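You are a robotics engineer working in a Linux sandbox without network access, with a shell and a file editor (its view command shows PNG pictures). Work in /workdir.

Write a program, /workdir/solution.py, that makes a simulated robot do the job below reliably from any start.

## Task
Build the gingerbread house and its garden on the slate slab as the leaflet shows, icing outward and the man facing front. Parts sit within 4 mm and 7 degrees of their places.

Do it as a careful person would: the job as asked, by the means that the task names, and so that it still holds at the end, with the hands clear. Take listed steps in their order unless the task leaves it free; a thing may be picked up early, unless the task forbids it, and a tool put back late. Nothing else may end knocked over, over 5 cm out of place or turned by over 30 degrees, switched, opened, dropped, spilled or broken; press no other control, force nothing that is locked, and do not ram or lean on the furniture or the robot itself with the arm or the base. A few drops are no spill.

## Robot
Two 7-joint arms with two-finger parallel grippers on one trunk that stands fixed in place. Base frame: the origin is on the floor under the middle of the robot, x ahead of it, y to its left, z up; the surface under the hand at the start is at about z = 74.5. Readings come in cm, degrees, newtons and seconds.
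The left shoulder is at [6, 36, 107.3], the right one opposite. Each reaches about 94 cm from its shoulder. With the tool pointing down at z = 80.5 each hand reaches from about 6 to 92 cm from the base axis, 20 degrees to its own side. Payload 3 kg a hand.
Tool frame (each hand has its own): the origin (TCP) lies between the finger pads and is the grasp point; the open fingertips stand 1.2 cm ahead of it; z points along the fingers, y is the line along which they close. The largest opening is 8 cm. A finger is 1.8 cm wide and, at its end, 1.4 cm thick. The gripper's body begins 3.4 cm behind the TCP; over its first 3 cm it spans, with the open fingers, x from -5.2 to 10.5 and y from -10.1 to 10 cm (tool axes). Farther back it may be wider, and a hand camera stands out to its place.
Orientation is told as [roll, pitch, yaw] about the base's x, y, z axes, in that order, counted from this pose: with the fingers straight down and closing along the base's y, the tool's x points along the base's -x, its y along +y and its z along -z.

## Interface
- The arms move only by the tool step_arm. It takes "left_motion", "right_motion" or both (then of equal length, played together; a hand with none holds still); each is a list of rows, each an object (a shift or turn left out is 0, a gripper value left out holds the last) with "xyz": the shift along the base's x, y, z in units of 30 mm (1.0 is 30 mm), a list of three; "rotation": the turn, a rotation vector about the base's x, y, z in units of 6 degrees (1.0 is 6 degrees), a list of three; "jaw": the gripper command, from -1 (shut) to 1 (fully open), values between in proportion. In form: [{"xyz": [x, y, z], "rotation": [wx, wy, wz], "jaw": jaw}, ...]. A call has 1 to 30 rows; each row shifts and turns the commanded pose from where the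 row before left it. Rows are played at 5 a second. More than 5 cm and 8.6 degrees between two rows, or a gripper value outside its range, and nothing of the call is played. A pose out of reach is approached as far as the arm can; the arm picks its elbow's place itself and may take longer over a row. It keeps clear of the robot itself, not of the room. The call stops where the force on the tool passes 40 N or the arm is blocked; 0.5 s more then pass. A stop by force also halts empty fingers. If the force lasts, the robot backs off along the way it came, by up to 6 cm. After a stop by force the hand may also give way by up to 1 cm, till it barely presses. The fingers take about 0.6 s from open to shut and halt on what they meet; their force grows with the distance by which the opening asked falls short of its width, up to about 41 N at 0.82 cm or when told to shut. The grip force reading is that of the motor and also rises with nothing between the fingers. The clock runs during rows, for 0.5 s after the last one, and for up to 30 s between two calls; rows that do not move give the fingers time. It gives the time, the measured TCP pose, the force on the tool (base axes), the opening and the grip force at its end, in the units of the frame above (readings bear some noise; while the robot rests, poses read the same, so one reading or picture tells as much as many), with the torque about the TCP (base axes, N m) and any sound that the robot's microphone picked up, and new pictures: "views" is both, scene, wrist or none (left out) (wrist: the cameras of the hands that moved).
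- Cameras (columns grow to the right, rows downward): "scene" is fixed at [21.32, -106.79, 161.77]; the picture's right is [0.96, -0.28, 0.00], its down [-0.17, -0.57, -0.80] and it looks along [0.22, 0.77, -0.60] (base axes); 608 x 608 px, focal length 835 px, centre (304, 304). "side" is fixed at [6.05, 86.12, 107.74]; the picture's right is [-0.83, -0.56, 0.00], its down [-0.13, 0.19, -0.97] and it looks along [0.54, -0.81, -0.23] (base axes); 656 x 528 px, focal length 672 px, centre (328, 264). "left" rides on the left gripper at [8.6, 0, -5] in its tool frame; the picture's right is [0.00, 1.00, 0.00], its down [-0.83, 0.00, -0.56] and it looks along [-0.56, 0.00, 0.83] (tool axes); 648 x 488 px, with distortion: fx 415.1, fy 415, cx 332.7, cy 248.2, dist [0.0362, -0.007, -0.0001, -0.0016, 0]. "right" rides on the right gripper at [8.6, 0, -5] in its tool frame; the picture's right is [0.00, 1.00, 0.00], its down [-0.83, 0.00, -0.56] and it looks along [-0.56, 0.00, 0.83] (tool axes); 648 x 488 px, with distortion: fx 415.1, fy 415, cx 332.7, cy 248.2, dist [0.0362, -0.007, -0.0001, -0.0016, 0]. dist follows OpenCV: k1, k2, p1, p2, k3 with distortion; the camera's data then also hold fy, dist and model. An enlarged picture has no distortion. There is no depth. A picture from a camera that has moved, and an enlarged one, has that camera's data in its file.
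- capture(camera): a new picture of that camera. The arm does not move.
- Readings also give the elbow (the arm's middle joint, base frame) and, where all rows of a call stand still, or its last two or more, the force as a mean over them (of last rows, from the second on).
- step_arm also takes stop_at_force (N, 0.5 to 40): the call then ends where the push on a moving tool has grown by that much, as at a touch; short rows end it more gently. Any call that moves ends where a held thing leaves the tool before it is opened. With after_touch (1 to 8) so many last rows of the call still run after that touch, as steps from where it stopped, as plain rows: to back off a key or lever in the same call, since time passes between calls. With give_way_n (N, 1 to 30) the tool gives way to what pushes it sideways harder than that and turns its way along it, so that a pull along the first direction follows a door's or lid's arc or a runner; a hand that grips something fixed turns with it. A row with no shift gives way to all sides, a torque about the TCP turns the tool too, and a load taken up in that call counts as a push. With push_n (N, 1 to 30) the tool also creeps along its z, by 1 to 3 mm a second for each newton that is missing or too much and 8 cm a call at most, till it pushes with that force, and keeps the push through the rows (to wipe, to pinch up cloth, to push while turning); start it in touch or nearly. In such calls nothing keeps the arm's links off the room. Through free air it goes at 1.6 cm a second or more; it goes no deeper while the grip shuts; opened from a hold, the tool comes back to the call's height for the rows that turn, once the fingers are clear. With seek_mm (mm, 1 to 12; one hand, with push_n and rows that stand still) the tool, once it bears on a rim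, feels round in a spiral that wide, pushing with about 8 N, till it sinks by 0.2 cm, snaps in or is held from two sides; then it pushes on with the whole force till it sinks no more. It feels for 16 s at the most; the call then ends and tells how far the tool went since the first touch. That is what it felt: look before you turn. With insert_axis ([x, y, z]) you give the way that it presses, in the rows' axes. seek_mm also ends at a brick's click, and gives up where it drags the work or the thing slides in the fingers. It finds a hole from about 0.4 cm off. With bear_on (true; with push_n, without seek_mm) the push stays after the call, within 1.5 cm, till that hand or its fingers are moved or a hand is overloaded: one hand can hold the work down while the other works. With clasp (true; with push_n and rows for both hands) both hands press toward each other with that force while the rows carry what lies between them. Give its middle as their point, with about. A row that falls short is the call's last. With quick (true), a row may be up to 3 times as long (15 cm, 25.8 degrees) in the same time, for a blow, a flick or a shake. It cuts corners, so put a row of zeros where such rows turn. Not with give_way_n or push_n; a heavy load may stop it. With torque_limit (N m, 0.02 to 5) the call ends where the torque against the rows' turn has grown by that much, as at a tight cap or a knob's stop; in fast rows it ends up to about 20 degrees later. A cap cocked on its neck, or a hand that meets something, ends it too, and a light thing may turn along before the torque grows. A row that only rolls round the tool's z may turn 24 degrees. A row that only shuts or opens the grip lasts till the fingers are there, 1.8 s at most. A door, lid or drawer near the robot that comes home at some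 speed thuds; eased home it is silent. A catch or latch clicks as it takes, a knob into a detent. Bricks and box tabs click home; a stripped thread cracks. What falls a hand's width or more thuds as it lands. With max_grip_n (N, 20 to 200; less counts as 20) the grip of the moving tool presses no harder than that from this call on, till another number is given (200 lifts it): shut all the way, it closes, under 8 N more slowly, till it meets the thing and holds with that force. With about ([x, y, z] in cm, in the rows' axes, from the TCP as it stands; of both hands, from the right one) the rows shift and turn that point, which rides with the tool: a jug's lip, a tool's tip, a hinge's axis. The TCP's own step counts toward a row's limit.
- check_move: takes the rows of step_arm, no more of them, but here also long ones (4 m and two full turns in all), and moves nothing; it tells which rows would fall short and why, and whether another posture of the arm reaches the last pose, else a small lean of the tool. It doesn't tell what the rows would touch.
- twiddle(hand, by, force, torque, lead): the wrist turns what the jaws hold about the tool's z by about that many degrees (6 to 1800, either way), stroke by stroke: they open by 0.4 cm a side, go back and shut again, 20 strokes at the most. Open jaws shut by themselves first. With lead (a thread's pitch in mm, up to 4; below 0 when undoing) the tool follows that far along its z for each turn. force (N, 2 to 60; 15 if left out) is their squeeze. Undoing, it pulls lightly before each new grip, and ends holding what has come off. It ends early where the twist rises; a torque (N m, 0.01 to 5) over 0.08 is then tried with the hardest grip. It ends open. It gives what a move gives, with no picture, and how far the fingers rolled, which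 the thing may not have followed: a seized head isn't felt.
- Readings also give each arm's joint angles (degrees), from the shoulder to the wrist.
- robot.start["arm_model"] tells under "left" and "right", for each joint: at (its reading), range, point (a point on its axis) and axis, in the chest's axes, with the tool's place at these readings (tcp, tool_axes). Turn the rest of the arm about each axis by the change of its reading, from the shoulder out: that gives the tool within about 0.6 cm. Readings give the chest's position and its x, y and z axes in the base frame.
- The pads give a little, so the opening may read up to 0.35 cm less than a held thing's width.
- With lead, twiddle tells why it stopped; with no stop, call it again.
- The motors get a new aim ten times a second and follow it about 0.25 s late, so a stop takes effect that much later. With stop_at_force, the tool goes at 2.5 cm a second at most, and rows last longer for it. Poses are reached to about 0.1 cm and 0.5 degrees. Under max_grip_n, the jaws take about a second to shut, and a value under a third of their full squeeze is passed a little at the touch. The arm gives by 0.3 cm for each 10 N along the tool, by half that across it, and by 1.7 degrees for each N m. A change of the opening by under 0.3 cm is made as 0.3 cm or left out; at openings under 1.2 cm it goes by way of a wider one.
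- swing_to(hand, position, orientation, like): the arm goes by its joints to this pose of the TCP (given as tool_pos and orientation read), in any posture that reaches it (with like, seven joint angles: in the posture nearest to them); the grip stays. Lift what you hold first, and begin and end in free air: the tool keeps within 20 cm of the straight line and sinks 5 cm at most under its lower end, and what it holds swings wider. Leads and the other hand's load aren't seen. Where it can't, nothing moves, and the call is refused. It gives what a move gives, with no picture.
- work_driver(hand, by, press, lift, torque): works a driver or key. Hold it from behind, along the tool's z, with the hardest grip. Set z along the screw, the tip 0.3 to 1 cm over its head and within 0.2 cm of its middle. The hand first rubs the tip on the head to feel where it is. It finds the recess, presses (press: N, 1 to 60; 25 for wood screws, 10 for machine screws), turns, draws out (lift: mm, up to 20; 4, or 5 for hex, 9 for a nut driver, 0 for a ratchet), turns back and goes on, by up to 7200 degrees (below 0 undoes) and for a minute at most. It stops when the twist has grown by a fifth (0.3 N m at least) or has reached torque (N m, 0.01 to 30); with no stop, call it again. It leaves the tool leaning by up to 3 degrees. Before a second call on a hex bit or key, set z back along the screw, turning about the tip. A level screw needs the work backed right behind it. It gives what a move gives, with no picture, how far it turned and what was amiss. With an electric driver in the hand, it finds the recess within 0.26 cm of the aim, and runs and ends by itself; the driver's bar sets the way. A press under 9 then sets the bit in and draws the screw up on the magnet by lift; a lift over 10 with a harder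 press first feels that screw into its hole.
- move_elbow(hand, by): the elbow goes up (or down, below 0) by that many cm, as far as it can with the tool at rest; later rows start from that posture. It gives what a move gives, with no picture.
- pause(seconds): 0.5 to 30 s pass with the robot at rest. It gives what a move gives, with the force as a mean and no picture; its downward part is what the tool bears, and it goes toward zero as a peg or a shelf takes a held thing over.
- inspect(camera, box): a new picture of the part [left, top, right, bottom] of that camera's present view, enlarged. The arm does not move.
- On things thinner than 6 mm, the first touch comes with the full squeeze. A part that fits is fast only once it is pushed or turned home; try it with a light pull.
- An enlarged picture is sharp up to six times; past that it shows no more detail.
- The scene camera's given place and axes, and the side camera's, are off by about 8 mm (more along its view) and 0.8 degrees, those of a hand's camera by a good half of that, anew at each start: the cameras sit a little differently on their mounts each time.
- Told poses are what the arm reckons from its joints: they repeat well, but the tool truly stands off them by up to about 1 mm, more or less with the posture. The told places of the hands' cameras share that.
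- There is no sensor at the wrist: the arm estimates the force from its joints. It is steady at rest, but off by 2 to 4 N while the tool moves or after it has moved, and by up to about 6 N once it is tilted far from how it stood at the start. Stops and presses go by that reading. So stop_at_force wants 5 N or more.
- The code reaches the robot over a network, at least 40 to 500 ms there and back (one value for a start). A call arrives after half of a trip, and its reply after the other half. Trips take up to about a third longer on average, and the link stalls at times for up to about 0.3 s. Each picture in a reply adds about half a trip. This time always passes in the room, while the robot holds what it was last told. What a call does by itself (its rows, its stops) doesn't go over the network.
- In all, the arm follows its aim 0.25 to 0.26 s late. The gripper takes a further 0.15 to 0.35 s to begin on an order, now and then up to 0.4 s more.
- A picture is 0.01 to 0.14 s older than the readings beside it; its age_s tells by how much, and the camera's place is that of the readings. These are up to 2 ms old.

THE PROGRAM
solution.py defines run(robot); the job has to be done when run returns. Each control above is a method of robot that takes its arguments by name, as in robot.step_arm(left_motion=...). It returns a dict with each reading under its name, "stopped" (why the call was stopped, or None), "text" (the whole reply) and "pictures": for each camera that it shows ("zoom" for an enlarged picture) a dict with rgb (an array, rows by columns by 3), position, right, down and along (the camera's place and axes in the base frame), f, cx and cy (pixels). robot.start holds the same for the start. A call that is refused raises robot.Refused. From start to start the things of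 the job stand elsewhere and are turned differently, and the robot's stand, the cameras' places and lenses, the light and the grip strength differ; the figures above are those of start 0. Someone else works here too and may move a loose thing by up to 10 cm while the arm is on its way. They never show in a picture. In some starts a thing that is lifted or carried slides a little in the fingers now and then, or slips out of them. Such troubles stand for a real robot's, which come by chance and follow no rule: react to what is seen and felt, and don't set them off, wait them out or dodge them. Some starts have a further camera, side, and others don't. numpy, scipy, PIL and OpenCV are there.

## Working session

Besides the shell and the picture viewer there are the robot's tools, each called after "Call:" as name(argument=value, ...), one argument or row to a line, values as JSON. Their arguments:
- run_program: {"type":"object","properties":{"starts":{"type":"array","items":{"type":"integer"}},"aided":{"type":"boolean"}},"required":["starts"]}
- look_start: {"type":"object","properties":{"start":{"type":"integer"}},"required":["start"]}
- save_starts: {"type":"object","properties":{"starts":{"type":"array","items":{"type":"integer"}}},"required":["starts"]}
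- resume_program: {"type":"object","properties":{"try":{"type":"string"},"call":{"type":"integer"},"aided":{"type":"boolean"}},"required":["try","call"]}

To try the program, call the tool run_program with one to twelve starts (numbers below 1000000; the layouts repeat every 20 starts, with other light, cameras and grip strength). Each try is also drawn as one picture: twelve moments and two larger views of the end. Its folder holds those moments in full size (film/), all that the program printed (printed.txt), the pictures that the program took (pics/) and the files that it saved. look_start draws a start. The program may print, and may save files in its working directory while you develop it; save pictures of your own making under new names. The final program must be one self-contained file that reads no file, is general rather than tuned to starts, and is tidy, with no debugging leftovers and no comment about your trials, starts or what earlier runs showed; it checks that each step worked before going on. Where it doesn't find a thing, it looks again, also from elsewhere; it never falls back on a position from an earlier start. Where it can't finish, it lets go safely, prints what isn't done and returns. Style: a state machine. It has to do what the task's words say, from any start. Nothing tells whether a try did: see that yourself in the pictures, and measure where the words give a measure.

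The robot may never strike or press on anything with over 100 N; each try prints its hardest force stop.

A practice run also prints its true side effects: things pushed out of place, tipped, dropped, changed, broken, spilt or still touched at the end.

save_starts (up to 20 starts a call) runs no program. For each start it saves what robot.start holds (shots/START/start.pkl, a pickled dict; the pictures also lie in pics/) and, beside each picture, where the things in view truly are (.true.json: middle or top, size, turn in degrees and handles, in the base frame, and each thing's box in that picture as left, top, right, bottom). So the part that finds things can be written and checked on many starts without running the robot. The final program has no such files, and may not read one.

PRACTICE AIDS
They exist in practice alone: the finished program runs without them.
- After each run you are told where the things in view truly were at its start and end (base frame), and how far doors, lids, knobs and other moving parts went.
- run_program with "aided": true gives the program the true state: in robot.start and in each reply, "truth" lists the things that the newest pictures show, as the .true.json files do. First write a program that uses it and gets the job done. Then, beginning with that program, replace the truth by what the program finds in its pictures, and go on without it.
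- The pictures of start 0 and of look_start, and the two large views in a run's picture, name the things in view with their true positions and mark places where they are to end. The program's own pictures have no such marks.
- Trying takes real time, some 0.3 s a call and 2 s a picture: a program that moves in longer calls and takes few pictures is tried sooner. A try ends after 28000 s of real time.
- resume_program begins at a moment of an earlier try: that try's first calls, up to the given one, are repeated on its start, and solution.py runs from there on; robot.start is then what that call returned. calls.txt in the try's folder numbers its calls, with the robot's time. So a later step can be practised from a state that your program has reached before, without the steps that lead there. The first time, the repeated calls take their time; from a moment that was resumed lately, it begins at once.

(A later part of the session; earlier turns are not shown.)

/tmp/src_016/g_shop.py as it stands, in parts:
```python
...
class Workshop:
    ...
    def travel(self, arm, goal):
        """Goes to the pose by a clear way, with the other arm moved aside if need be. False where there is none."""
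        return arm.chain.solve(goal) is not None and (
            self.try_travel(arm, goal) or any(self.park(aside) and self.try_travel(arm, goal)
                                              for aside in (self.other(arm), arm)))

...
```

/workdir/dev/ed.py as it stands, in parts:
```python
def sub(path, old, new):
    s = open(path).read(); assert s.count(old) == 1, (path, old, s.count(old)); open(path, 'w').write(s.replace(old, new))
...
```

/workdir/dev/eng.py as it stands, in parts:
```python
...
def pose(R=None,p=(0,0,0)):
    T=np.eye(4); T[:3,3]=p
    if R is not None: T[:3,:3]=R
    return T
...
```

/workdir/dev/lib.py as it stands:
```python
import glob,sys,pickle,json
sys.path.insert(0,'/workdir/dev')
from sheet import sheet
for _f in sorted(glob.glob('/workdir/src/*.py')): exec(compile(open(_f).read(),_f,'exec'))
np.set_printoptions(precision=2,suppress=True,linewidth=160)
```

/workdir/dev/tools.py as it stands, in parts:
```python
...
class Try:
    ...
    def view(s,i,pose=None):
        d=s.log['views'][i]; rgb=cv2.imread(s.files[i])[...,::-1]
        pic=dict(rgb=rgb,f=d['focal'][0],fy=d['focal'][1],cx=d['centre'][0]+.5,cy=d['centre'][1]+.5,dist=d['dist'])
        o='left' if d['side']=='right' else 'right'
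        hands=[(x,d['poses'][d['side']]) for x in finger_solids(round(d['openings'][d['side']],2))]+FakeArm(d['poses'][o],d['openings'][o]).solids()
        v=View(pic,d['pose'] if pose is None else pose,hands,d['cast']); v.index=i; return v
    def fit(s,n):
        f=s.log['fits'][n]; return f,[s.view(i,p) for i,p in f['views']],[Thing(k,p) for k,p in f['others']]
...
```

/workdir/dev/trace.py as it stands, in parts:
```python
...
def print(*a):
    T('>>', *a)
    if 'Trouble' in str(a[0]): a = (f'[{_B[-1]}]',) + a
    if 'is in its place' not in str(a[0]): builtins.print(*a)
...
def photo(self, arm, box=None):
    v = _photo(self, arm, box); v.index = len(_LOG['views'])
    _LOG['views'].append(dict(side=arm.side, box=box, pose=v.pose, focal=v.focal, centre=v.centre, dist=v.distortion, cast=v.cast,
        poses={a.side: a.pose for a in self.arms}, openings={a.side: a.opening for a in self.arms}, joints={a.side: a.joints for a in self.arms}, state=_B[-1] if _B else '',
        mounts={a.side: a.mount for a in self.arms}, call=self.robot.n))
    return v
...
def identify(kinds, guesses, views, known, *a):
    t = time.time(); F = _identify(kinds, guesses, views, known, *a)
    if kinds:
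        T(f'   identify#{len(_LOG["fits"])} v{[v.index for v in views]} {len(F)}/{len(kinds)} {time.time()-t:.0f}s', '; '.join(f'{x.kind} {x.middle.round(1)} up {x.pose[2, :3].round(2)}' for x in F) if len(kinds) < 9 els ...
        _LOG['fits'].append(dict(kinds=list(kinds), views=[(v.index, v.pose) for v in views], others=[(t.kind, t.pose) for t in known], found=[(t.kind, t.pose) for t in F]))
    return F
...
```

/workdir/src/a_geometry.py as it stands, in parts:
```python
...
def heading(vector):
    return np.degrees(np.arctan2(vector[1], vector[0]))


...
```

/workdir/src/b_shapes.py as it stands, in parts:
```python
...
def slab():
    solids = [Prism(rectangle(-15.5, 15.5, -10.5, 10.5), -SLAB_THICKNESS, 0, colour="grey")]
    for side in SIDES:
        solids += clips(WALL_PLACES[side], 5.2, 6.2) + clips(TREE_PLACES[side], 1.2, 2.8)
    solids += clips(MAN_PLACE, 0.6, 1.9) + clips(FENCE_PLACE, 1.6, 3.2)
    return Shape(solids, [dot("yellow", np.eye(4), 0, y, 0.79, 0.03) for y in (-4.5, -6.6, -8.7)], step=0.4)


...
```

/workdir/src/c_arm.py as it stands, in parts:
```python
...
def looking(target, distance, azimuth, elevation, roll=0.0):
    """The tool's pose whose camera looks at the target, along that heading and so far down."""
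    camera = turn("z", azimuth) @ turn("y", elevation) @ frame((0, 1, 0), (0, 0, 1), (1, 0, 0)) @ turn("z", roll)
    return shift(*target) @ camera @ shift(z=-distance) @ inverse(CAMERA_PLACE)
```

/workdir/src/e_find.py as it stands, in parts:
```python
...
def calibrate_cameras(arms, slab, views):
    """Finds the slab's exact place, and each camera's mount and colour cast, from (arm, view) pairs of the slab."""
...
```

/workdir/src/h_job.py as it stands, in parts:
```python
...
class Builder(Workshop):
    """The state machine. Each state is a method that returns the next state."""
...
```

```bash
cd /workdir && cat src/h_job.py; cat dev/tools.py dev/trace.py
```

```text
# ---------------------------------------------------------------- the job

class Builder(Workshop):
    """The state machine. Each state is a method that returns the next state."""

    HOVER = 1.8
    SLACK = 0.2
    STATES_PER_STEP = 90

    def __init__(self, robot):
        super().__init__(robot)
        self.step = self.part = self.plan = None
        self.in_the_way = False
        self.tried_grips = []
        self.setbacks = 0

    def run(self):
        state, effort = self.find_slab, Counter()
        while state:
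            effort[self.step] += 1
            try:
                state = self.give_up() if effort[self.step] > self.STATES_PER_STEP else state()
            except Trouble as trouble:
                print(f"Trouble: {trouble}")
                self.setbacks += 1
                if isinstance(trouble, Slipped):
                    self.parts.remove(trouble.part)
                state = self.recover

    # ---- helpers of the states

    def planner(self):
        return Planner(self.arms, self.part, self.target(self.step), self.step.engagement + self.HOVER,
                       self.things(but=self.part), self.tried_grips)

    def held_grip(self):
        return Grip(self.part.kind, inverse(self.holder.in_hand), self.holder.opening)

    def hover(self, height):
        """The tool's pose that has the part so high above its goal."""
        return moved(self.plan.goal, height * UP) @ inverse(self.holder.in_hand)

    def height_to_go(self):
        return self.part.middle[2] - self.part.at(self.plan.goal).middle[2]

    def will_settle(self):
        """Whether the held part is right over its place, and so low that it is guided there once it is let go."""
        height = self.height_to_go()
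        return (height < min(self.step.engagement - 0.2, 0.8)
                and is_at(self.part, moved(self.plan.goal, height * UP), 0.4, 4.0))

    def glance(self, arm):
        """Corrects the part's pose by the picture of the hand that is about to take it."""
        sighting = refine(self.part, [self.photo(arm)], self.things(), (0.25, 0.25, 0.12, 0.7, 0.7, 1.5))
        if sighting.refuted or sighting.seen > 150 and not sighting.confirmed:
            raise Trouble(f"the {self.part.kind} is no longer where it was")
        if sighting.confirmed:
            self.part.pose = sighting.thing.pose

    def approach(self, opening):
        """Brings the plan's hand to just short of the part, and looks at it from there."""
        arm, tool = self.plan.arm, self.part.pose @ self.plan.grip.pose
        arm.set_jaws(opening)
        self.go(arm, tool @ shift(z=-(STAND_OFF if self.holder else APPROACH)))
        arm.retreat = arm.aim
        if not arm.move(tool @ shift(z=-APPROACH), stop_at_force=9):
            raise Trouble(f"the {arm.side} hand was stopped short of the {self.part.kind}")
        self.glance(arm)

    def measure_held(self):
        """Finds how the part sits in the fingers, and gives the sighting of it."""
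        arm = self.holder
        sighting = refine_held(self.part, self.both_views(arm, self.part), self.things(), arm.pose)
        if sighting.confirmed:
            arm.hold(self.part, sighting.thing.pose)
        return sighting

    def watch_held(self, descent=0.0):
        """Brings the free hand's camera to where it sees the held part; False where it does from nowhere."""
        return any(self.measure_held().confirmed for _ in self.vantages(self.part, descent))

    # ---- states: getting to know the table

    def find_slab(self):
        for y, arm in product((0, 25, -25), self.arms):
            if self.travel(arm, looking((50, y, TABLE_HEIGHT), 48, -20 * arm.chain.outward, 68)):
                for slab in identify(["slab"], laid_out, [self.photo(arm)], []):
                    self.slab = slab.at(level_slab(slab.pose))
                    self.fixtures = [Thing("leaflet zone", shift(*self.slab.pose[:3, 3]))]
                    return self.calibrate
        print("The slab is not to be seen.")
        return self.finish

    def calibrate(self):
        views = []
        for arm in self.arms:
            for distance, azimuth, elevation in ((38, -100, 50), (21, -120, 75), (21, -30, 55), (21, 60, 80), (40, 30, 60)):
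                if self.travel(arm, looking(self.slab.middle, distance, azimuth * arm.chain.outward, elevation)):
                    views.append((arm, self.photo(arm)))
            self.park(arm)
        calibrate_cameras(self.arms, self.slab, views)
        return self.survey

    def survey(self):
        views = []
        for arm, side in zip(self.arms, SIDES.values()):
            board, count = apply(self.slab.pose, (32 * side, 1, 2)), len(views)
            for azimuth, elevation in ((0, 48), (45, 58), (0, 58), (-30, 60), (0, 70)):
                if len(views) < count + 2 and self.travel(arm, looking(board, 42, azimuth * side, elevation)):
                    views.append(self.photo(arm))
        self.fixtures = identify(["leaflet"], facing_the_robot, views, [self.slab]) or self.fixtures
        self.parts = sorted(identify(self.missing(), laid_out, views, self.things()), key=lambda part: part.middle[0])
        self.find_boards(views)
        return self.scan if self.missing() else self.choose

    def scan(self):
        """Looks all over the table for the parts that are missing."""
        for x, y in ((-32, 0), (32, 0), (0, 0), (-20, 18), (20, 18), (-50, 8), (50, 8)):
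            if self.missing():
                self.take_stock(self.look_around(apply(self.slab.pose, (x, y, 0))))
        if self.step and not any(part.kind == self.step.kind for part in self.loose()) and not self.placed(self.step):
            print(f"The {self.step.name} is not to be seen.")
            return self.finish
        return self.choose

    def search(self):
        """Looks round the place where something has happened."""
        self.take_stock(self.look_around((self.part or self.slab).middle))
        return self.choose

    # ---- states: taking a part

    def choose(self):
        """Selects the next step and its part, or else a part that lies on that one or in its place."""
        if self.holder:
            return self.carry if self.setbacks < 3 else self.put_down
        self.step = next((step for step in self.steps if not self.placed(step)), None)
        if not self.step:
            return self.review
        loose = self.loose()
        wanted = next((part for part in loose if part.kind == self.step.kind), None)
        if not wanted:
            return self.scan
        place = wanted.at(self.target(self.step))
        hindering = [part for part in self.parts if part is not wanted
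                     and (rests_on(part, wanted) or part in loose and depths(place, part).max() > 0.1)]
        self.in_the_way = bool(hindering)
        self.part = max(hindering, key=lambda part: part.middle[2], default=wanted)
        return self.locate

    def locate(self):
        """Measures the part closely."""
        part, sightings = self.part, []
        lean = 1.5 if part.kind in PLATES and part.pose[2, 2] > 0.999 else 3.0
        for arm in self.vantages(part):
            view, _ = self.close_up(arm, part)
            sightings.append(refine_either_way(part, [view], self.things(), (0.35, 0.35, lean / 12, lean, lean, 3)))
            if sightings[-1].confirmed:
                part.pose = sightings[-1].thing.pose
                break
        if all(sighting.refuted for sighting in sightings):
            self.dismiss(part)
            raise Trouble(f"the {part.kind} is not seen where it was")
        return self.choose if self.placed(self.step) else self.decide

    def decide(self):
        """Plans how to take the part; where there is no way, or it has failed again and again, how to drag it."""
        planner = self.planner()
        self.plan = not self.in_the_way and (planner.transfer() or planner.relay()) or planner.fetch()
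        if not self.plan or self.setbacks > 3:
            drag = dragging(self.part, self.arms, self.slab, self.things(but=self.part))
            if drag:
                self.plan = drag
                return self.drag
        if not self.plan:
            self.dismiss(self.part)
            raise Trouble(f"no grip fits the {self.part.kind}")
        return self.reach

    def drag(self):
        arm, part = self.plan.arm, self.part
        change = self.plan.goal @ inverse(part.pose)
        self.approach(0)
        if not arm.move(part.pose @ self.plan.grip.pose @ shift(z=-0.6), 0.5, stop_at_force=9):
            raise Trouble(f"the fingers met something at the {part.kind}")
        arm.drag(change)
        self.parts.remove(part)
        self.setbacks = 0
        return self.search

    def reach(self):
        self.tried_grips.append(self.plan.grip)
        self.approach(opening_for(self.plan.grip.width, GRASP_PLAY))
        return self.grasp

    def grasp(self):
        arm, grip, part = self.plan.arm, self.plan.grip, self.part
        tool = part.pose @ grip.pose
        if arm.move(tool @ shift(z=0.5 - APPROACH)):
            arm.move(tool, 0.5, stop_at_force=9)
        if gap(arm.pose, tool)[0] > 0.35:
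            raise Trouble(f"the fingers met something at the {part.kind}")
        self.glance(arm)
        if gap(part.pose @ grip.pose, tool)[0] > 0.5:
            raise Trouble(f"the {part.kind} has shifted")
        arm.set_jaws(0)
        if not max(grip.width - 0.6, EMPTY) < arm.opening < grip.width + 0.4:
            arm.set_jaws(opening_for(grip.width, GRASP_PLAY))
            raise Trouble(f"the fingers did not close on the {part.kind}")
        return self.take_over if self.holder else self.lift

    def lift(self):
        arm, part = self.plan.arm, self.part
        arm.hold(part, arm.pose @ inverse(self.plan.grip.pose))
        if not arm.move(moved(arm.aim, 2.5 * way_out(part, self.things(but=part))), 0.5, stop_at_force=15):
            arm.let_go(APPROACH)
            raise Trouble(f"the {part.kind} does not come free")
        self.setbacks = 0
        return self.carry

    # ---- states: passing a part to the other hand

    def present(self):
        giver = self.holder
        plan = self.planner().handover(giver, self.held_grip())
        if not plan:
            return self.put_down
        self.go(giver, plan.goal @ inverse(giver.in_hand))
        if not self.watch_held():
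            return self.put_down
        self.plan = self.planner().handover(giver, self.held_grip(), self.part.pose)
        return self.reach if self.plan else self.present

    def take_over(self):
        giver, taker = self.holder, self.plan.arm
        giver.let_go(STAND_OFF)
        taker.hold(self.part, taker.pose @ inverse(self.plan.grip.pose))
        if not giver.withdraw():
            raise Trouble(f"the {giver.side} hand does not come free")
        self.park(giver)
        return self.carry

    # ---- states: setting a part in

    def carry(self):
        if self.in_the_way:
            return self.put_down
        self.plan = self.planner().setting(self.holder, self.held_grip(), self.SLACK)
        if not self.plan:
            return self.present
        height = self.step.engagement + self.HOVER
        self.go(self.holder, self.hover(height))
        return self.align if self.watch_held(height) else self.put_down

    def align(self):
        """Brings the part right above its place, by how it has been seen to sit in the fingers."""
        arm, height = self.holder, self.step.engagement + self.HOVER
        distance, angle = gap(arm.pose, self.hover(height))
        settled = distance < 0.35 and angle < 2.5
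        if not settled:
            self.plan = self.planner().setting(arm, self.held_grip(), self.SLACK)
            if not self.plan or gap(arm.pose, self.hover(height))[1] > 20:
                return self.carry
        if not arm.move(self.hover(height), 0.5, stop_at_force=10):
            raise Trouble(f"the {self.part.kind} met something above its place")
        if settled:
            return self.insert
        return self.align if self.measure_held().confirmed else self.carry

    def insert(self):
        arm, drop = self.holder, self.plan.drop
        arm.retreat = arm.aim
        for force in (7, 12):
            now = self.height_to_go()
            stages = [(now + 0.1, 0.25), (self.step.engagement - 0.6, 0.25), (drop + 0.5, 0.4), (drop, 0.12)]
            for height, pace in stages:
                if drop <= height <= now + 0.1:
                    now = height - 0.1
                    if not arm.move(self.hover(height), pace, stop_at_force=force):
                        break
            if not self.measure_held().refuted and self.will_settle():
                return self.release
        raise Trouble(f"the {self.part.kind} does not go in")

    def release(self):
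        arm = self.holder
        arm.let_go(APPROACH)
        self.part.pose = self.plan.goal
        if not arm.withdraw():
            raise Trouble(f"the {arm.side} hand does not come free")
        return self.check

    def check(self):
        sighting = refine(self.part, self.both_views(self.plan.arm, self.part), self.things(),
                          (0.25, 0.25, 0.25, 2.5, 2.5, 2.5))
        if sighting.confirmed:
            self.part.pose = sighting.thing.pose
        if not (sighting.confirmed and self.placed(self.step)):
            raise Trouble(f"the {self.step.name} is not seen in its place")
        print(f"The {self.step.name} is in its place.")
        for lessons in [self.tried_grips, self.dismissed] + [arm.dead_ends for arm in self.arms]:
            lessons.clear()
        return self.choose

    def review(self):
        """Looks at the finished work from all sides."""
        self.part = None
        self.take_stock(self.look_around(self.slab.middle))
        return self.finish if all(map(self.placed, self.steps)) else self.choose

    # ---- states: after trouble, and at the end

    def recover(self):
        reply = self.robot.pause(seconds=3)
        for arm in self.arms:
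            arm.read(reply)
        for arm in self.arms:
            arm.withdraw()
        return self.search if self.parts else self.find_slab

    def put_down(self):
        """Lays the held part on a free spot of the table, or where it is if none can be reached."""
        arm = self.holder
        for tool in islice(free_spots(arm, self.slab, self.things(but=arm.held)), 6):
            if self.travel(arm, tool):
                break
        arm.set_down()
        return self.search

    def give_up(self):
        with suppress(Trouble):
            for arm in self.arms:
                arm.withdraw()
            if self.holder:
                self.put_down()
        return self.finish()

    def finish(self):
        for arm in self.arms:
            with suppress(Trouble):
                if arm.held:
                    arm.set_down()
            with suppress(Trouble):
                self.park(arm)
        left = [step.name for step in self.steps if not (self.slab and self.placed(step))]
        print(f"Not done: {', '.join(left)}." if left else "The house and its garden are built.")


def run(robot):
    Builder(robot).run()
from lib import *
import time
NAMES={'slate slab':'slab','gingerbread wall':'wall','gingerbread door gable':'door gable','gingerbread plain gable':'plain gable','short biscuit tree':'short tree','tall biscuit tree':'tall tree','gingerbread roof':'roof','gingerbread man':'man','chocolate biscuit fence':'fence','candy stick':'stick'}
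def true_things(truth):
    out=[]
    for t in truth:
        k=NAMES.get(t['name'])
        if not k: continue
        z={'slab':75.9,'stick':t['centre'][2]}.get(k,75.3)
        out.append(Thing(k,shift(*t['centre'][:2],z)@turn('z',t['yaw']+(90 if k=='stick' else 0)*0)))
    return out
class FakeArm(Arm):
    def __init__(s,pose,opening,mount=np.eye(4)): s.pose,s.opening,s.mount=pose,opening,mount
def view_of(l,mount=np.eye(4),cast=np.array([.08,.07])):
    arms={s:FakeArm(l['poses'][s],l['openings'][s],mount) for s in l['poses']}
    own=arms[l['side']]
    hands=[(s,own.pose) for s in finger_solids(round(own.opening,2))]+[x for s,a in arms.items() if a is not own for x in a.solids()]
    return View(l['pic'],own.camera_pose(l['pic']),hands,cast)
def overlay(view,things,k=1,others=True):
    im=cv2.resize(view.rgb.astype('u1'),None,fx=k,fy=k,interpolation=cv2.INTER_CUBIC)
    for t in things:
        bl=[s for o in things if o is not t and o.kind!='slab' for s in o.solids()] if others else []
        c,o,_=visible_edges(t.shape,t.pose,view,bl)
        for p,oo in zip((view.project(apply(t.pose,t.shape.edges[c,0]))+.5)*k-.5,o):
            cv2.circle(im,tuple(np.round(p*16).astype(int)),14 if k<2 else 20,(0,255,255) if oo else (255,0,255),-1,cv2.LINE_AA,4)
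    return im
def crop(im,view,thing,k=1,pad=15):
    p=view.project(apply(thing.pose,thing.shape.skin))*k
    a=np.maximum(p.min(0)-pad,0).astype(int); b=(p.max(0)+pad).astype(int)
    return im[a[1]:b[1],a[0]:b[0]]
def old_log(path):
    out={}
    for l in pickle.load(open(path,'rb')):
        def P(p,R): T=np.eye(4); T[:3,:3]=R; T[:3,3]=p; return T
        o='left' if l[1]=='right' else 'right'
        d=dict(tag=l[0],side=l[1],pic=l[4],poses={l[1]:P(l[2],l[3])},openings={l[1]:8.0})
        if len(l)>5: d['poses'][o]=P(l[5],l[6]); d['openings']={'left':l[7],'right':l[8]}
        out[l[0]]=d
    return out
def start_data(i):
    s=pickle.load(open(f'/workdir/shots/{i}/start.pkl','rb')); T={}
    for f in sorted(glob.glob(f'/workdir/shots/{i}/pics/*.true.json')):
        for t in json.load(open(f))['things']: T.setdefault((t['name'],tuple(t['centre'])),t)
    class R: start=s
    arms={k:Arm(R,k) for k in SIDES}
    L=[dict(tag='start',side=k,pic=s['pictures'][k],poses={k:a.pose for k,a in arms.items()},openings={k:8.0 for k in arms}) for k in arms]
    return s,list(T.values()),L
PAL={'brown':(200,100,20),'green':(0,220,0),'red':(255,0,0),'yellow':(255,255,0),'grey':(80,80,120),'white':(255,255,255)}
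def classes(v):
    im=np.zeros(v.rgb.shape)
    for k in('grey','brown','green','yellow','red','white'):
        a=v.colours[k][...,None]; im=im*(1-a)+a*PAL[k]
    return im.astype('u1')
class Try:
    def __init__(s,name):
        s.dir=glob.glob(f'/workdir/runs/{name}*')[0]; s.log=pickle.load(open(s.dir+'/log.pkl','rb'))
        s.files=[f for f in sorted(glob.glob(s.dir+'/pics/*.png'),key=lambda f:int(f.split('/')[-1].split('_')[0])) if not f.split('/')[-1].startswith('000_')]
        s.files=s.files[len(s.files)-len(s.log['views']):]
    def view(s,i,pose=None):
        d=s.log['views'][i]; rgb=cv2.imread(s.files[i])[...,::-1]
        pic=dict(rgb=rgb,f=d['focal'][0],fy=d['focal'][1],cx=d['centre'][0]+.5,cy=d['centre'][1]+.5,dist=d['dist'])
        o='left' if d['side']=='right' else 'right'
        hands=[(x,d['poses'][d['side']]) for x in finger_solids(round(d['openings'][d['side']],2))]+FakeArm(d['poses'][o],d['openings'][o]).solids()
        v=View(pic,d['pose'] if pose is None else pose,hands,d['cast']); v.index=i; return v
    def fit(s,n):
        f=s.log['fits'][n]; return f,[s.view(i,p) for i,p in f['views']],[Thing(k,p) for k,p in f['others']]
    def show(s,n,k=1):
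        f,V,O=s.fit(n); T=[Thing(f['kind'],f['result'])] if 'kind' in f else [Thing(*x) for x in f['found']]
        ims=[]
        for v in V:
            im=cv2.resize(v.rgb.astype('u1'),None,fx=k,fy=k,interpolation=cv2.INTER_CUBIC)
            for t in T:
                c,o,_=visible_edges(t.shape,t.pose,v,blockers_for(t,O))
                for p,oo in zip((v.project(apply(t.pose,t.shape.edges[c,0]))+.5)*k-.5,o):
                    cv2.circle(im,tuple(np.round(p*16).astype(int)),16,(0,255,255) if oo else (255,0,255),-1,cv2.LINE_AA,4)
            ims.append(im)
        return ims
    def builder(s,call,name):
        st=pickle.load(open(f"/workdir/shots/{int(s.dir.split('start')[-1].split('_')[0])%20}/start.pkl",'rb'))
        class R: start=st
        B=Builder(R); S=[x for x in s.log['states'] if x['call']==call and x['name']==name][0]
        B.slab=Thing('slab',S['slab']); B.parts=[Thing(*x) for x in S['parts']]; B.fixtures=[Thing(*x) for x in S['fixtures'] if 'rails' not in x[0]]
        if len(B.fixtures)==1:
            k=[i for i,f in enumerate(s.log['fits']) if len(f.get('kinds',[]))==13][0]; f=s.log['fits'][k]
            B.fixtures+=[board_under(b,[Thing(*x) for x in f['found']],[]) for b in BOARDS]
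        v=[d for d in s.log['views'] if d['call']<=call][-1]
        for a,d in zip(B.arms,S['arms']):
            a.mount,a.cast,a.aim=d['mount'],d['cast'],d['aim']; a.pose=d.get('pose',a.aim)
            a.joints=d['joints'] if 'joints' in d else a.chain.follow(a.aim,v['joints'][a.side]); a.opening=d.get('opening',v['openings'][a.side])
            if d.get('held') is not None: a.held=B.parts[d['held']]; a.in_hand=d['in_hand']
        B.step=B.steps[S['step']] if S.get('step') is not None else next((x for x in B.steps if not B.placed(x)),None)
        if S.get('part') is not None: B.part=B.parts[S['part']]
        return B
def arms_of(start):
    st=pickle.load(open(f"/workdir/shots/{start%20}/start.pkl",'rb'))
    class R: start=st
    return [Arm(R,k) for k in SIDES]
def planner_of(R,n):
    p=R.log['plans'][n]
    return Planner(arms_of(int(R.dir.split('start')[-1].split('_')[0])),Thing(*p['part']),p['goal'],p['rise'],[Thing(*x) for x in p['others']],[])


# ======== dev only
import pickle, time, sys, traceback, builtins
np.set_printoptions(precision=2, suppress=True, linewidth=200)
_T = open('trace.txt', 'w'); _LOG = dict(views=[], fits=[]); _B = []; _t0 = time.time()
def T(*a): builtins.print(*a, file=_T, flush=True)
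def print(*a):
    T('>>', *a)
    if 'Trouble' in str(a[0]): a = (f'[{_B[-1]}]',) + a
    if 'is in its place' not in str(a[0]): builtins.print(*a)
_photo = Workshop.photo
def photo(self, arm, box=None):
    v = _photo(self, arm, box); v.index = len(_LOG['views'])
    _LOG['views'].append(dict(side=arm.side, box=box, pose=v.pose, focal=v.focal, centre=v.centre, dist=v.distortion, cast=v.cast,
        poses={a.side: a.pose for a in self.arms}, openings={a.side: a.opening for a in self.arms}, joints={a.side: a.joints for a in self.arms}, state=_B[-1] if _B else '',
        mounts={a.side: a.mount for a in self.arms}, call=self.robot.n))
    return v
Workshop.photo = photo
def _note(thing, S, views, others, extra, **k):
    T(f'   fit#{len(_LOG["fits"])} {thing.kind} v{[v.index for v in views]} agree {S.agreement:.2f} seen {S.seen:.0f}', *extra)
    _LOG['fits'].append(dict(kind=thing.kind, pose=thing.pose, result=S.thing.pose, merit=S.merit, views=[(v.index, v.pose) for v in views], others=[(t.kind, t.pose) for t in others if t is not thing], **k))
_refine = refine
def refine(thing, views, others, spread):
    S = _refine(thing, views, others, spread)
    if sys._getframe(1).f_code.co_name != 'identify':
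        _note(thing, S, views, others, [np.r_[S.thing.middle - thing.middle, difference(thing.pose, S.thing.pose)[3:]]], spread=spread)
    return S
_held = refine_held
def refine_held(part, views, others, hand):
    S = _held(part, views, others, hand)
    _note(part, S, views, others, ['tool', untwist(inverse(hand) @ S.thing.pose @ inverse(part.pose) @ hand)], hand=hand)
    return S
_identify = identify
def identify(kinds, guesses, views, known, *a):
    t = time.time(); F = _identify(kinds, guesses, views, known, *a)
    if kinds:
        T(f'   identify#{len(_LOG["fits"])} v{[v.index for v in views]} {len(F)}/{len(kinds)} {time.time()-t:.0f}s', '; '.join(f'{x.kind} {x.middle.round(1)} up {x.pose[2, :3].round(2)}' for x in F) if len(kinds) < 9 else '')
        _LOG['fits'].append(dict(kinds=list(kinds), views=[(v.index, v.pose) for v in views], others=[(t.kind, t.pose) for t in known], found=[(t.kind, t.pose) for t in F]))
    return F
def _tl(P): return round(np.degrees(np.arccos(np.clip(-P[2, 2], -1, 1))))
def _wrapplan(name):
    f = getattr(Planner, name)
    def g(self, *a):
        t = time.time(); P = f(self, *a)
        if sys._getframe(1).f_code.co_name in ('decide', 'present', 'carry', 'align'):
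            if P: T('  ', name, P.arm.side, P.grip.pose[:3, 3], 'w', P.grip.width, 'tilt', _tl(self.part.pose @ P.grip.pose), P.goal is not None and _tl(P.goal @ P.grip.pose), 'drop', P.drop, 'cost', round(float(P.cost), 1), f'{time.time()-t:.0f}s')
            else: T('  ', name, 'NO PLAN', f'{time.time()-t:.0f}s')
            _LOG.setdefault('plans', []).append(dict(name=name, part=(self.part.kind, self.part.pose), goal=self.goals[0], rise=self.rise, others=[(t.kind, t.pose) for t in self.others], ok=bool(P), grip=P.grip and (P.grip.pose, P.grip.width), view=len(_LOG['views'])))
        return P
    setattr(Planner, name, g)
for _n in ('transfer', 'fetch', 'relay', 'handover', 'setting'): _wrapplan(_n)
_dragging = dragging
def dragging(part, *a):
    t = time.time(); P = _dragging(part, *a)
    T('   dragging', P and (P.arm.side, 'tilt', _tl(part.pose @ P.grip.pose), part.at(P.goal).middle - part.middle, difference(part.pose, P.goal)[5]), f'{time.time()-t:.0f}s')
    return P
_finish = Arm.finish
def finish(self, reply, aim):
    _LOG['clock'] = reply['clock']
    extra = [l for l in reply['text'].split('\n') if 'heard' in l.lower()]
    if reply['stopped'] or extra: T('   STOP', self.side, (reply['stopped'] or '')[:90], extra, reply[self.side + '_ft_force'], 'left to go', aim[:3, 3] - reply[self.side + '_tool_pos'], 'w', reply[self.side + '_grip_width'])
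    try: return _finish(self, reply, aim)
    finally:
        d = gap(self.pose, aim)
        if not reply['stopped'] and (d[0] > .25 or d[1] > 1.2): T('   SHORT', self.side, np.round(d, 2), self.joints, reply['text'][:150].replace('\n', ' ') if 'short' in reply['text'] else '')
        if np.abs(reply[self.side + '_ft_force']).max() > 6.5 and not reply['stopped']: T('   force', self.side, reply[self.side + '_ft_force'])
Arm.finish = finish
_jaws = Arm.set_jaws
def set_jaws(self, opening):
    _jaws(self, opening)
    if opening == 0: T('   closed', self.opening)
Arm.set_jaws = set_jaws
class _Robot:
    def __init__(s, r): s.r = r; s.n = 0; s.start = r.start; s.Refused = r.Refused
    def __getattr__(s, k):
        def call(**a):
            s.n += 1
            try:
                r = getattr(s.r, k)(**a)
                if r.get('truth') and r.get('pictures'): _LOG.setdefault('truth', {})[len(_LOG['views'])] = r['truth']
                return r
            except s.r.Refused as e:
                T('   REFUSED', k, str(e)[:200]); raise
        return call
def _wrap(name):
    f = getattr(Builder, name)
    def g(self):
        _B.append(name); T(f'{name} [{self.step.name if self.step else ""}] call {self.robot.n} t {_LOG.get("clock")} real {time.time()-_t0:.0f}')
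        _LOG.setdefault('states', []).append(dict(name=name, call=self.robot.n, slab=self.slab and self.slab.pose, parts=[(t.kind, t.pose) for t in self.parts], fixtures=[(t.kind, t.pose) for t in self.fixtures],
            step=self.step and self.steps.index(self.step), part=self.parts.index(self.part) if self.part in self.parts else None, view=len(_LOG["views"]),
            arms=[dict(mount=a.mount, cast=a.cast, aim=a.aim, pose=a.pose, joints=a.joints, opening=a.opening, held=a.held and self.parts.index(a.held), in_hand=a.in_hand) for a in self.arms]))
        if name == 'choose': pickle.dump(_LOG, open('log.pkl', 'wb'))
        return f(self)
    g.__name__ = name; setattr(Builder, name, g)
_names = list(Builder.__dict__)
for _n in _names[_names.index('find_slab'):]:
    if not _n.startswith('_'): _wrap(_n)
def _prepare(b): pass
def run(robot):
    b = Builder(_Robot(robot))
    try: _prepare(b); b.run()
    except Exception: T(traceback.format_exc()); raise
    finally:
        T('mounts', [untwist(a.mount) for a in b.arms], 'casts', [a.cast for a in b.arms], 'slab', b.slab and untwist(b.slab.pose))
        pickle.dump(_LOG, open('log.pkl', 'wb'))
```

```bash
cd /workdir && ls runs | tail -32 | tr '\n' ' '; cat dev/plans.py dev/fallen.py dev/show.py dev/ed.py; ls /tmp/*.py | tail -30
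```

```text
014_start11 014_start13 014_start14 014_start16 014_start17 014_start18 014_start19 014_start21 014_start22 014_start23 014_start24 014_start27 015_start27 016_start14 016_start16 016_start20 016_start23 016_start24 016_start25 016_start26 016_start27 016_start28 016_start29 016_start30 016_start31 017_start23 018_start16 018_start20 018_start24 018_start26 018_start28 018_start29 from tools import *
for i in map(int,sys.argv[1:]):
    s,T,L=start_data(i)
    class R: start=s
    B=Builder(R); things=true_things(T); B.slab=[t for t in things if t.kind=='slab'][0]; B.parts=sorted([t for t in things if t.kind!='slab'],key=lambda t:t.middle[0])
    B.fixtures=[Thing('leaflet zone',shift(*B.slab.pose[:3,3]))]; B.find_boards([])
    print('layout',i)
    for st in B.steps:
        B.step=st; parts=[t for t in B.loose() if t.kind==st.kind]
        if not parts: print('  ',st.name,'not in truth'); B.parts.append(Thing(st.kind,B.target(st))); continue
        B.part=part=parts[0]; t=time.time()
        P=B.planner().transfer()
        if P:
            tl=lambda T:round(np.degrees(np.arccos(np.clip(-T[2,2],-1,1))))
            print('  ',st.name,P.arm.side,P.grip.pose[:3,3].round(1),'w',P.grip.width,'tilt',tl(part.pose@P.grip.pose),tl(P.goal@P.grip.pose),P.drop,round(P.cost,1),f'{time.time()-t:.0f}s')
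        else: print('  ',st.name,'NO PLAN',f'{time.time()-t:.0f}s')
        part.pose=B.target(st)
from tools import *
# fallen.py seed n [kind]: plans for parts that lie flat at random places
rng=np.random.default_rng(int(sys.argv[1]))
tl=lambda T:round(np.degrees(np.arccos(np.clip(-T[2,2],-1,1))))
for trial in range(int(sys.argv[2])):
    i=rng.integers(20); s,T,L=start_data(i)
    class R: start=s
    B=Builder(R); things=true_things(T); B.slab=[t for t in things if t.kind=='slab'][0]; B.parts=sorted([t for t in things if t.kind!='slab'],key=lambda t:t.middle[0])
    B.fixtures=[Thing('leaflet zone',shift(*B.slab.pose[:3,3]))]; B.find_boards([])
    ks=[k for k,st in enumerate(B.steps) if len(sys.argv)<4 or st.kind in sys.argv[3:]]; k=rng.choice(ks)
    for st in B.steps[:k+1]:
        ps=[t for t in B.loose() if t.kind==st.kind]
        if not ps: ps=[Thing(st.kind,B.slab.pose)]; B.parts+=ps
        part=ps[0]; home=part.middle; part.pose=B.target(st)
    B.step=st; B.part=part; goal=part.middle
    for _ in range(200):
        u=rng.random(); xy=(home*(1-u)+goal*u)[:2]+rng.normal(size=2)*3
        flip=turn('x',rng.choice([90,-90])) if part.kind in PLATES else turn('x',0) if part.kind=='stick' else rng.choice([np.eye(4),turn('x',180)@turn('y',rng.choice([20,-20]))])
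        pose=turn('z',rng.uniform(0,360))@flip@shift(*-part.shape.middle)
        on=(np.abs(apply(inverse(B.slab.pose),np.r_[xy,0])[:2])<(15,10)).all()
        pose=shift(*xy,(76.72 if on else 75.3)-lowest(part.shape.solids,pose))@pose
        part.pose=pose
        if room(part.shape.solids,pose,skins(B.things(but=part)),0.1)>0: break
    t=time.time(); P=B.planner(); p=P.transfer(); how='direct'
    if not p: p=P.relay(); how='handover'
    loc=apply(inverse(B.slab.pose),part.middle).round()
    if p:
        h=P.handover(p.arm,p.grip) if how=='handover' else None
        print(trial,i,st.name,loc,how,p.arm.side,p.grip.pose[:3,3].round(1),'w',p.grip.width,'tilt',tl(part.pose@p.grip.pose),round(p.cost,1),('->',h.grip.pose[:3,3].round(1),h.grip.width,round(h.cost,1),h.goal[:3,3].round()) if h else '',f'{time.time()-t:.0f}s',flush=True)
    else: print(trial,i,st.name,loc,'NO PLAN','takeable' if P.fetch() else 'not takeable',f'{time.time()-t:.0f}s',flush=True)
from tools import *
# show.py RUN cols scale f12 v13 ...
R=Try(sys.argv[1]); ims=[];lab=[]
for a in sys.argv[4:]:
    x=R.show(int(a[1:])) if a[0]=='f' else [R.view(int(a[1:])).rgb.astype('u1')]
    ims+=x; lab+=[a]*len(x)
sheet(ims,'/tmp/s.png',int(sys.argv[2]),lab,float(sys.argv[3]))
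def sub(path, old, new):
    s = open(path).read(); assert s.count(old) == 1, (path, old, s.count(old)); open(path, 'w').write(s.replace(old, new))
def between(path, a, b, new):
    s = open(path).read(); assert s.count(a) == 1, (path, a, s.count(a)); i = s.index(a); j = s.index(b, i); open(path, 'w').write(s[:i] + new + s[j:])
/tmp/a.py
/tmp/b.py
/tmp/d_fit.py
/tmp/e1.py
/tmp/e_find.py
/tmp/exp.py
/tmp/g_job_old.py
/tmp/prep.py
/tmp/t.py
/tmp/t1.py
/tmp/t2.py
```

```bash
cd /workdir && export PYTHONPATH=dev:$PYTHONPATH && cat > /tmp/lf0.py <<'E'
from tools import *
runs=sorted(glob.glob('/workdir/runs/016*'))[:4]
ims=[]
for r in runs:
    R=Try(r.split('/')[-1])
    k=[i for i,f in enumerate(R.log['fits']) if len(f.get('kinds',[]))==13][0]
    f,V,O=R.fit(k)
    n=V[0].index
    sel=[R.view(i) for i in (0,1,5,6,10) if i<n][:2]+V
    row=[cv2.resize(v.rgb.astype('u1'),None,fx=.45,fy=.45)[::-1,::-1] for v in sel]
    ims.append(np.hstack(row))
cv2.imwrite('/tmp/s.png',np.vstack(ims)[...,::-1])
E
python3 /tmp/lf0.py
```

```text
(no output)
```

View /tmp/s.png

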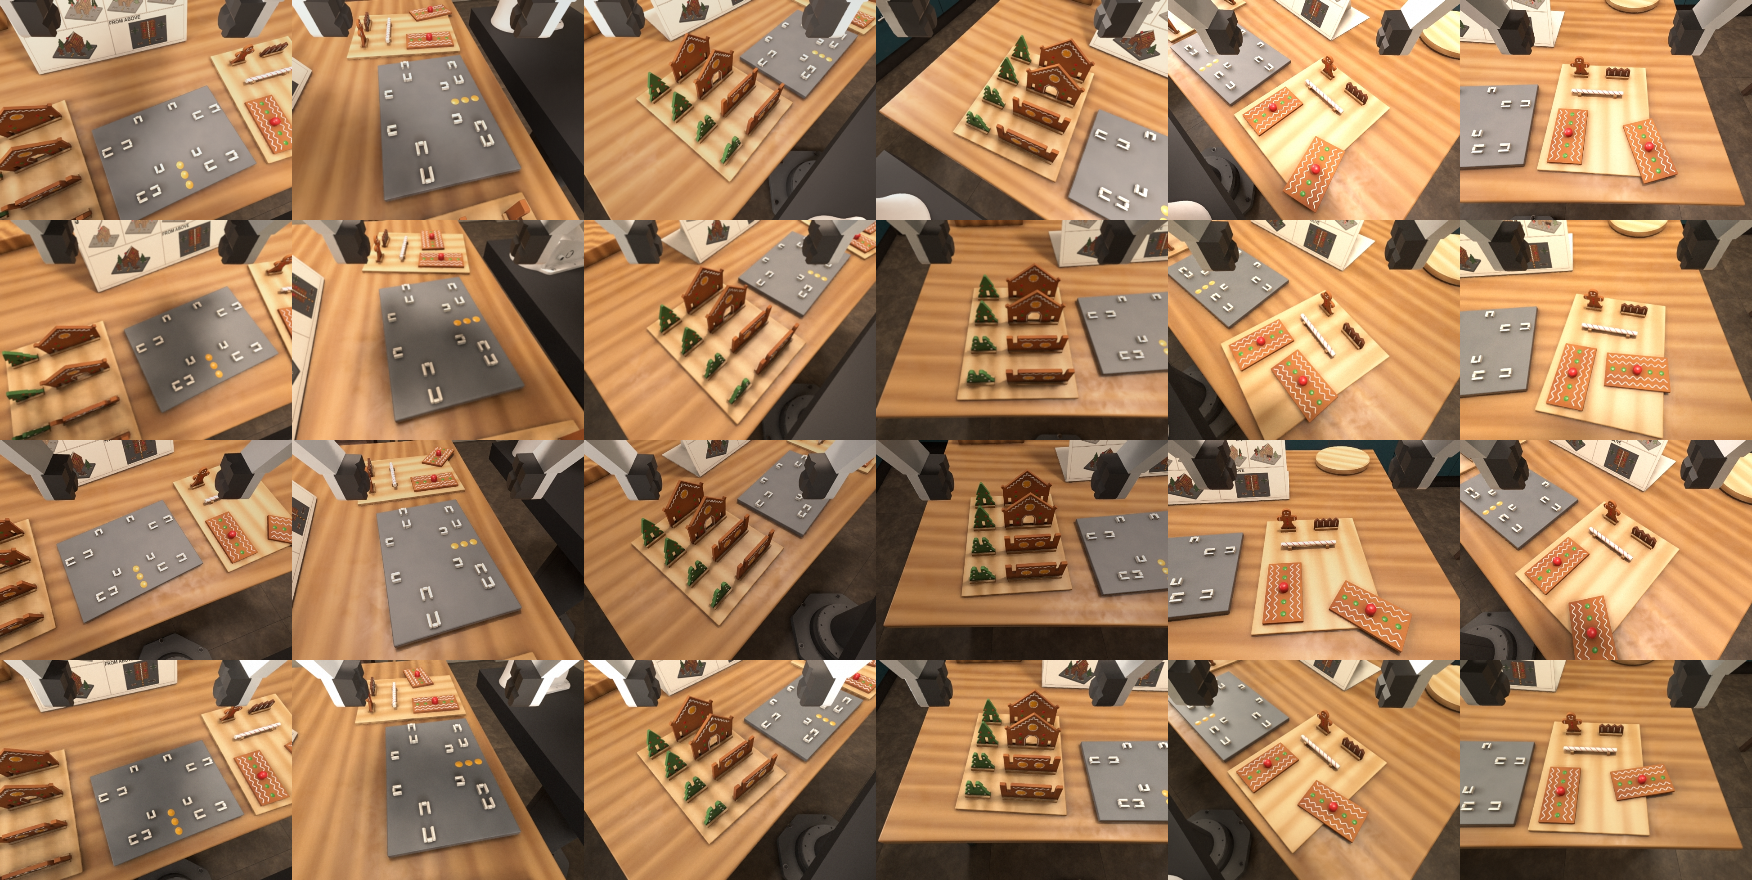

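```bash
cd /workdir && export PYTHONPATH=dev:$PYTHONPATH && python3 - <<'E'
from ed import *
sub('src/h_job.py','''        calibrate_cameras(self.arms, self.slab, views)
        return self.survey
''','''        calibrate_cameras(self.arms, self.slab, views)
        return self.find_leaflet

    def find_leaflet(self):
        views, behind = [], self.slab.middle + (32, 0, 10)
        for arm in self.arms:
            if any(self.travel(arm, looking(behind, distance, -25 * arm.chain.outward, 36)) for distance in (54, 48)):
                views.append(self.photo(arm))
        self.fixtures = identify(["leaflet"], facing_the_robot, views, [self.slab]) or self.fixtures
        return self.survey
''')
sub('src/h_job.py','''        self.fixtures = identify(["leaflet"], facing_the_robot, views, [self.slab]) or self.fixtures
        self.parts = sorted''','''        self.parts = sorted''')
E
cat > dev/leaf.py <<'E'

Builder.calibrate = lambda self: self.find_leaflet
Builder.survey = lambda self: print(self.fixtures[0].kind, self.fixtures[0].middle, heading(self.fixtures[0].pose[:3, 0]))
E
./build.sh dev/trace.py dev/leaf.py; cat dev/lib.py
```

```text
2398 solution.py
import glob,sys,pickle,json
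sys.path.insert(0,'/workdir/dev')
from sheet import sheet
for _f in sorted(glob.glob('/workdir/src/*.py')): exec(compile(open(_f).read(),_f,'exec'))
np.set_printoptions(precision=2,suppress=True,linewidth=160)
```

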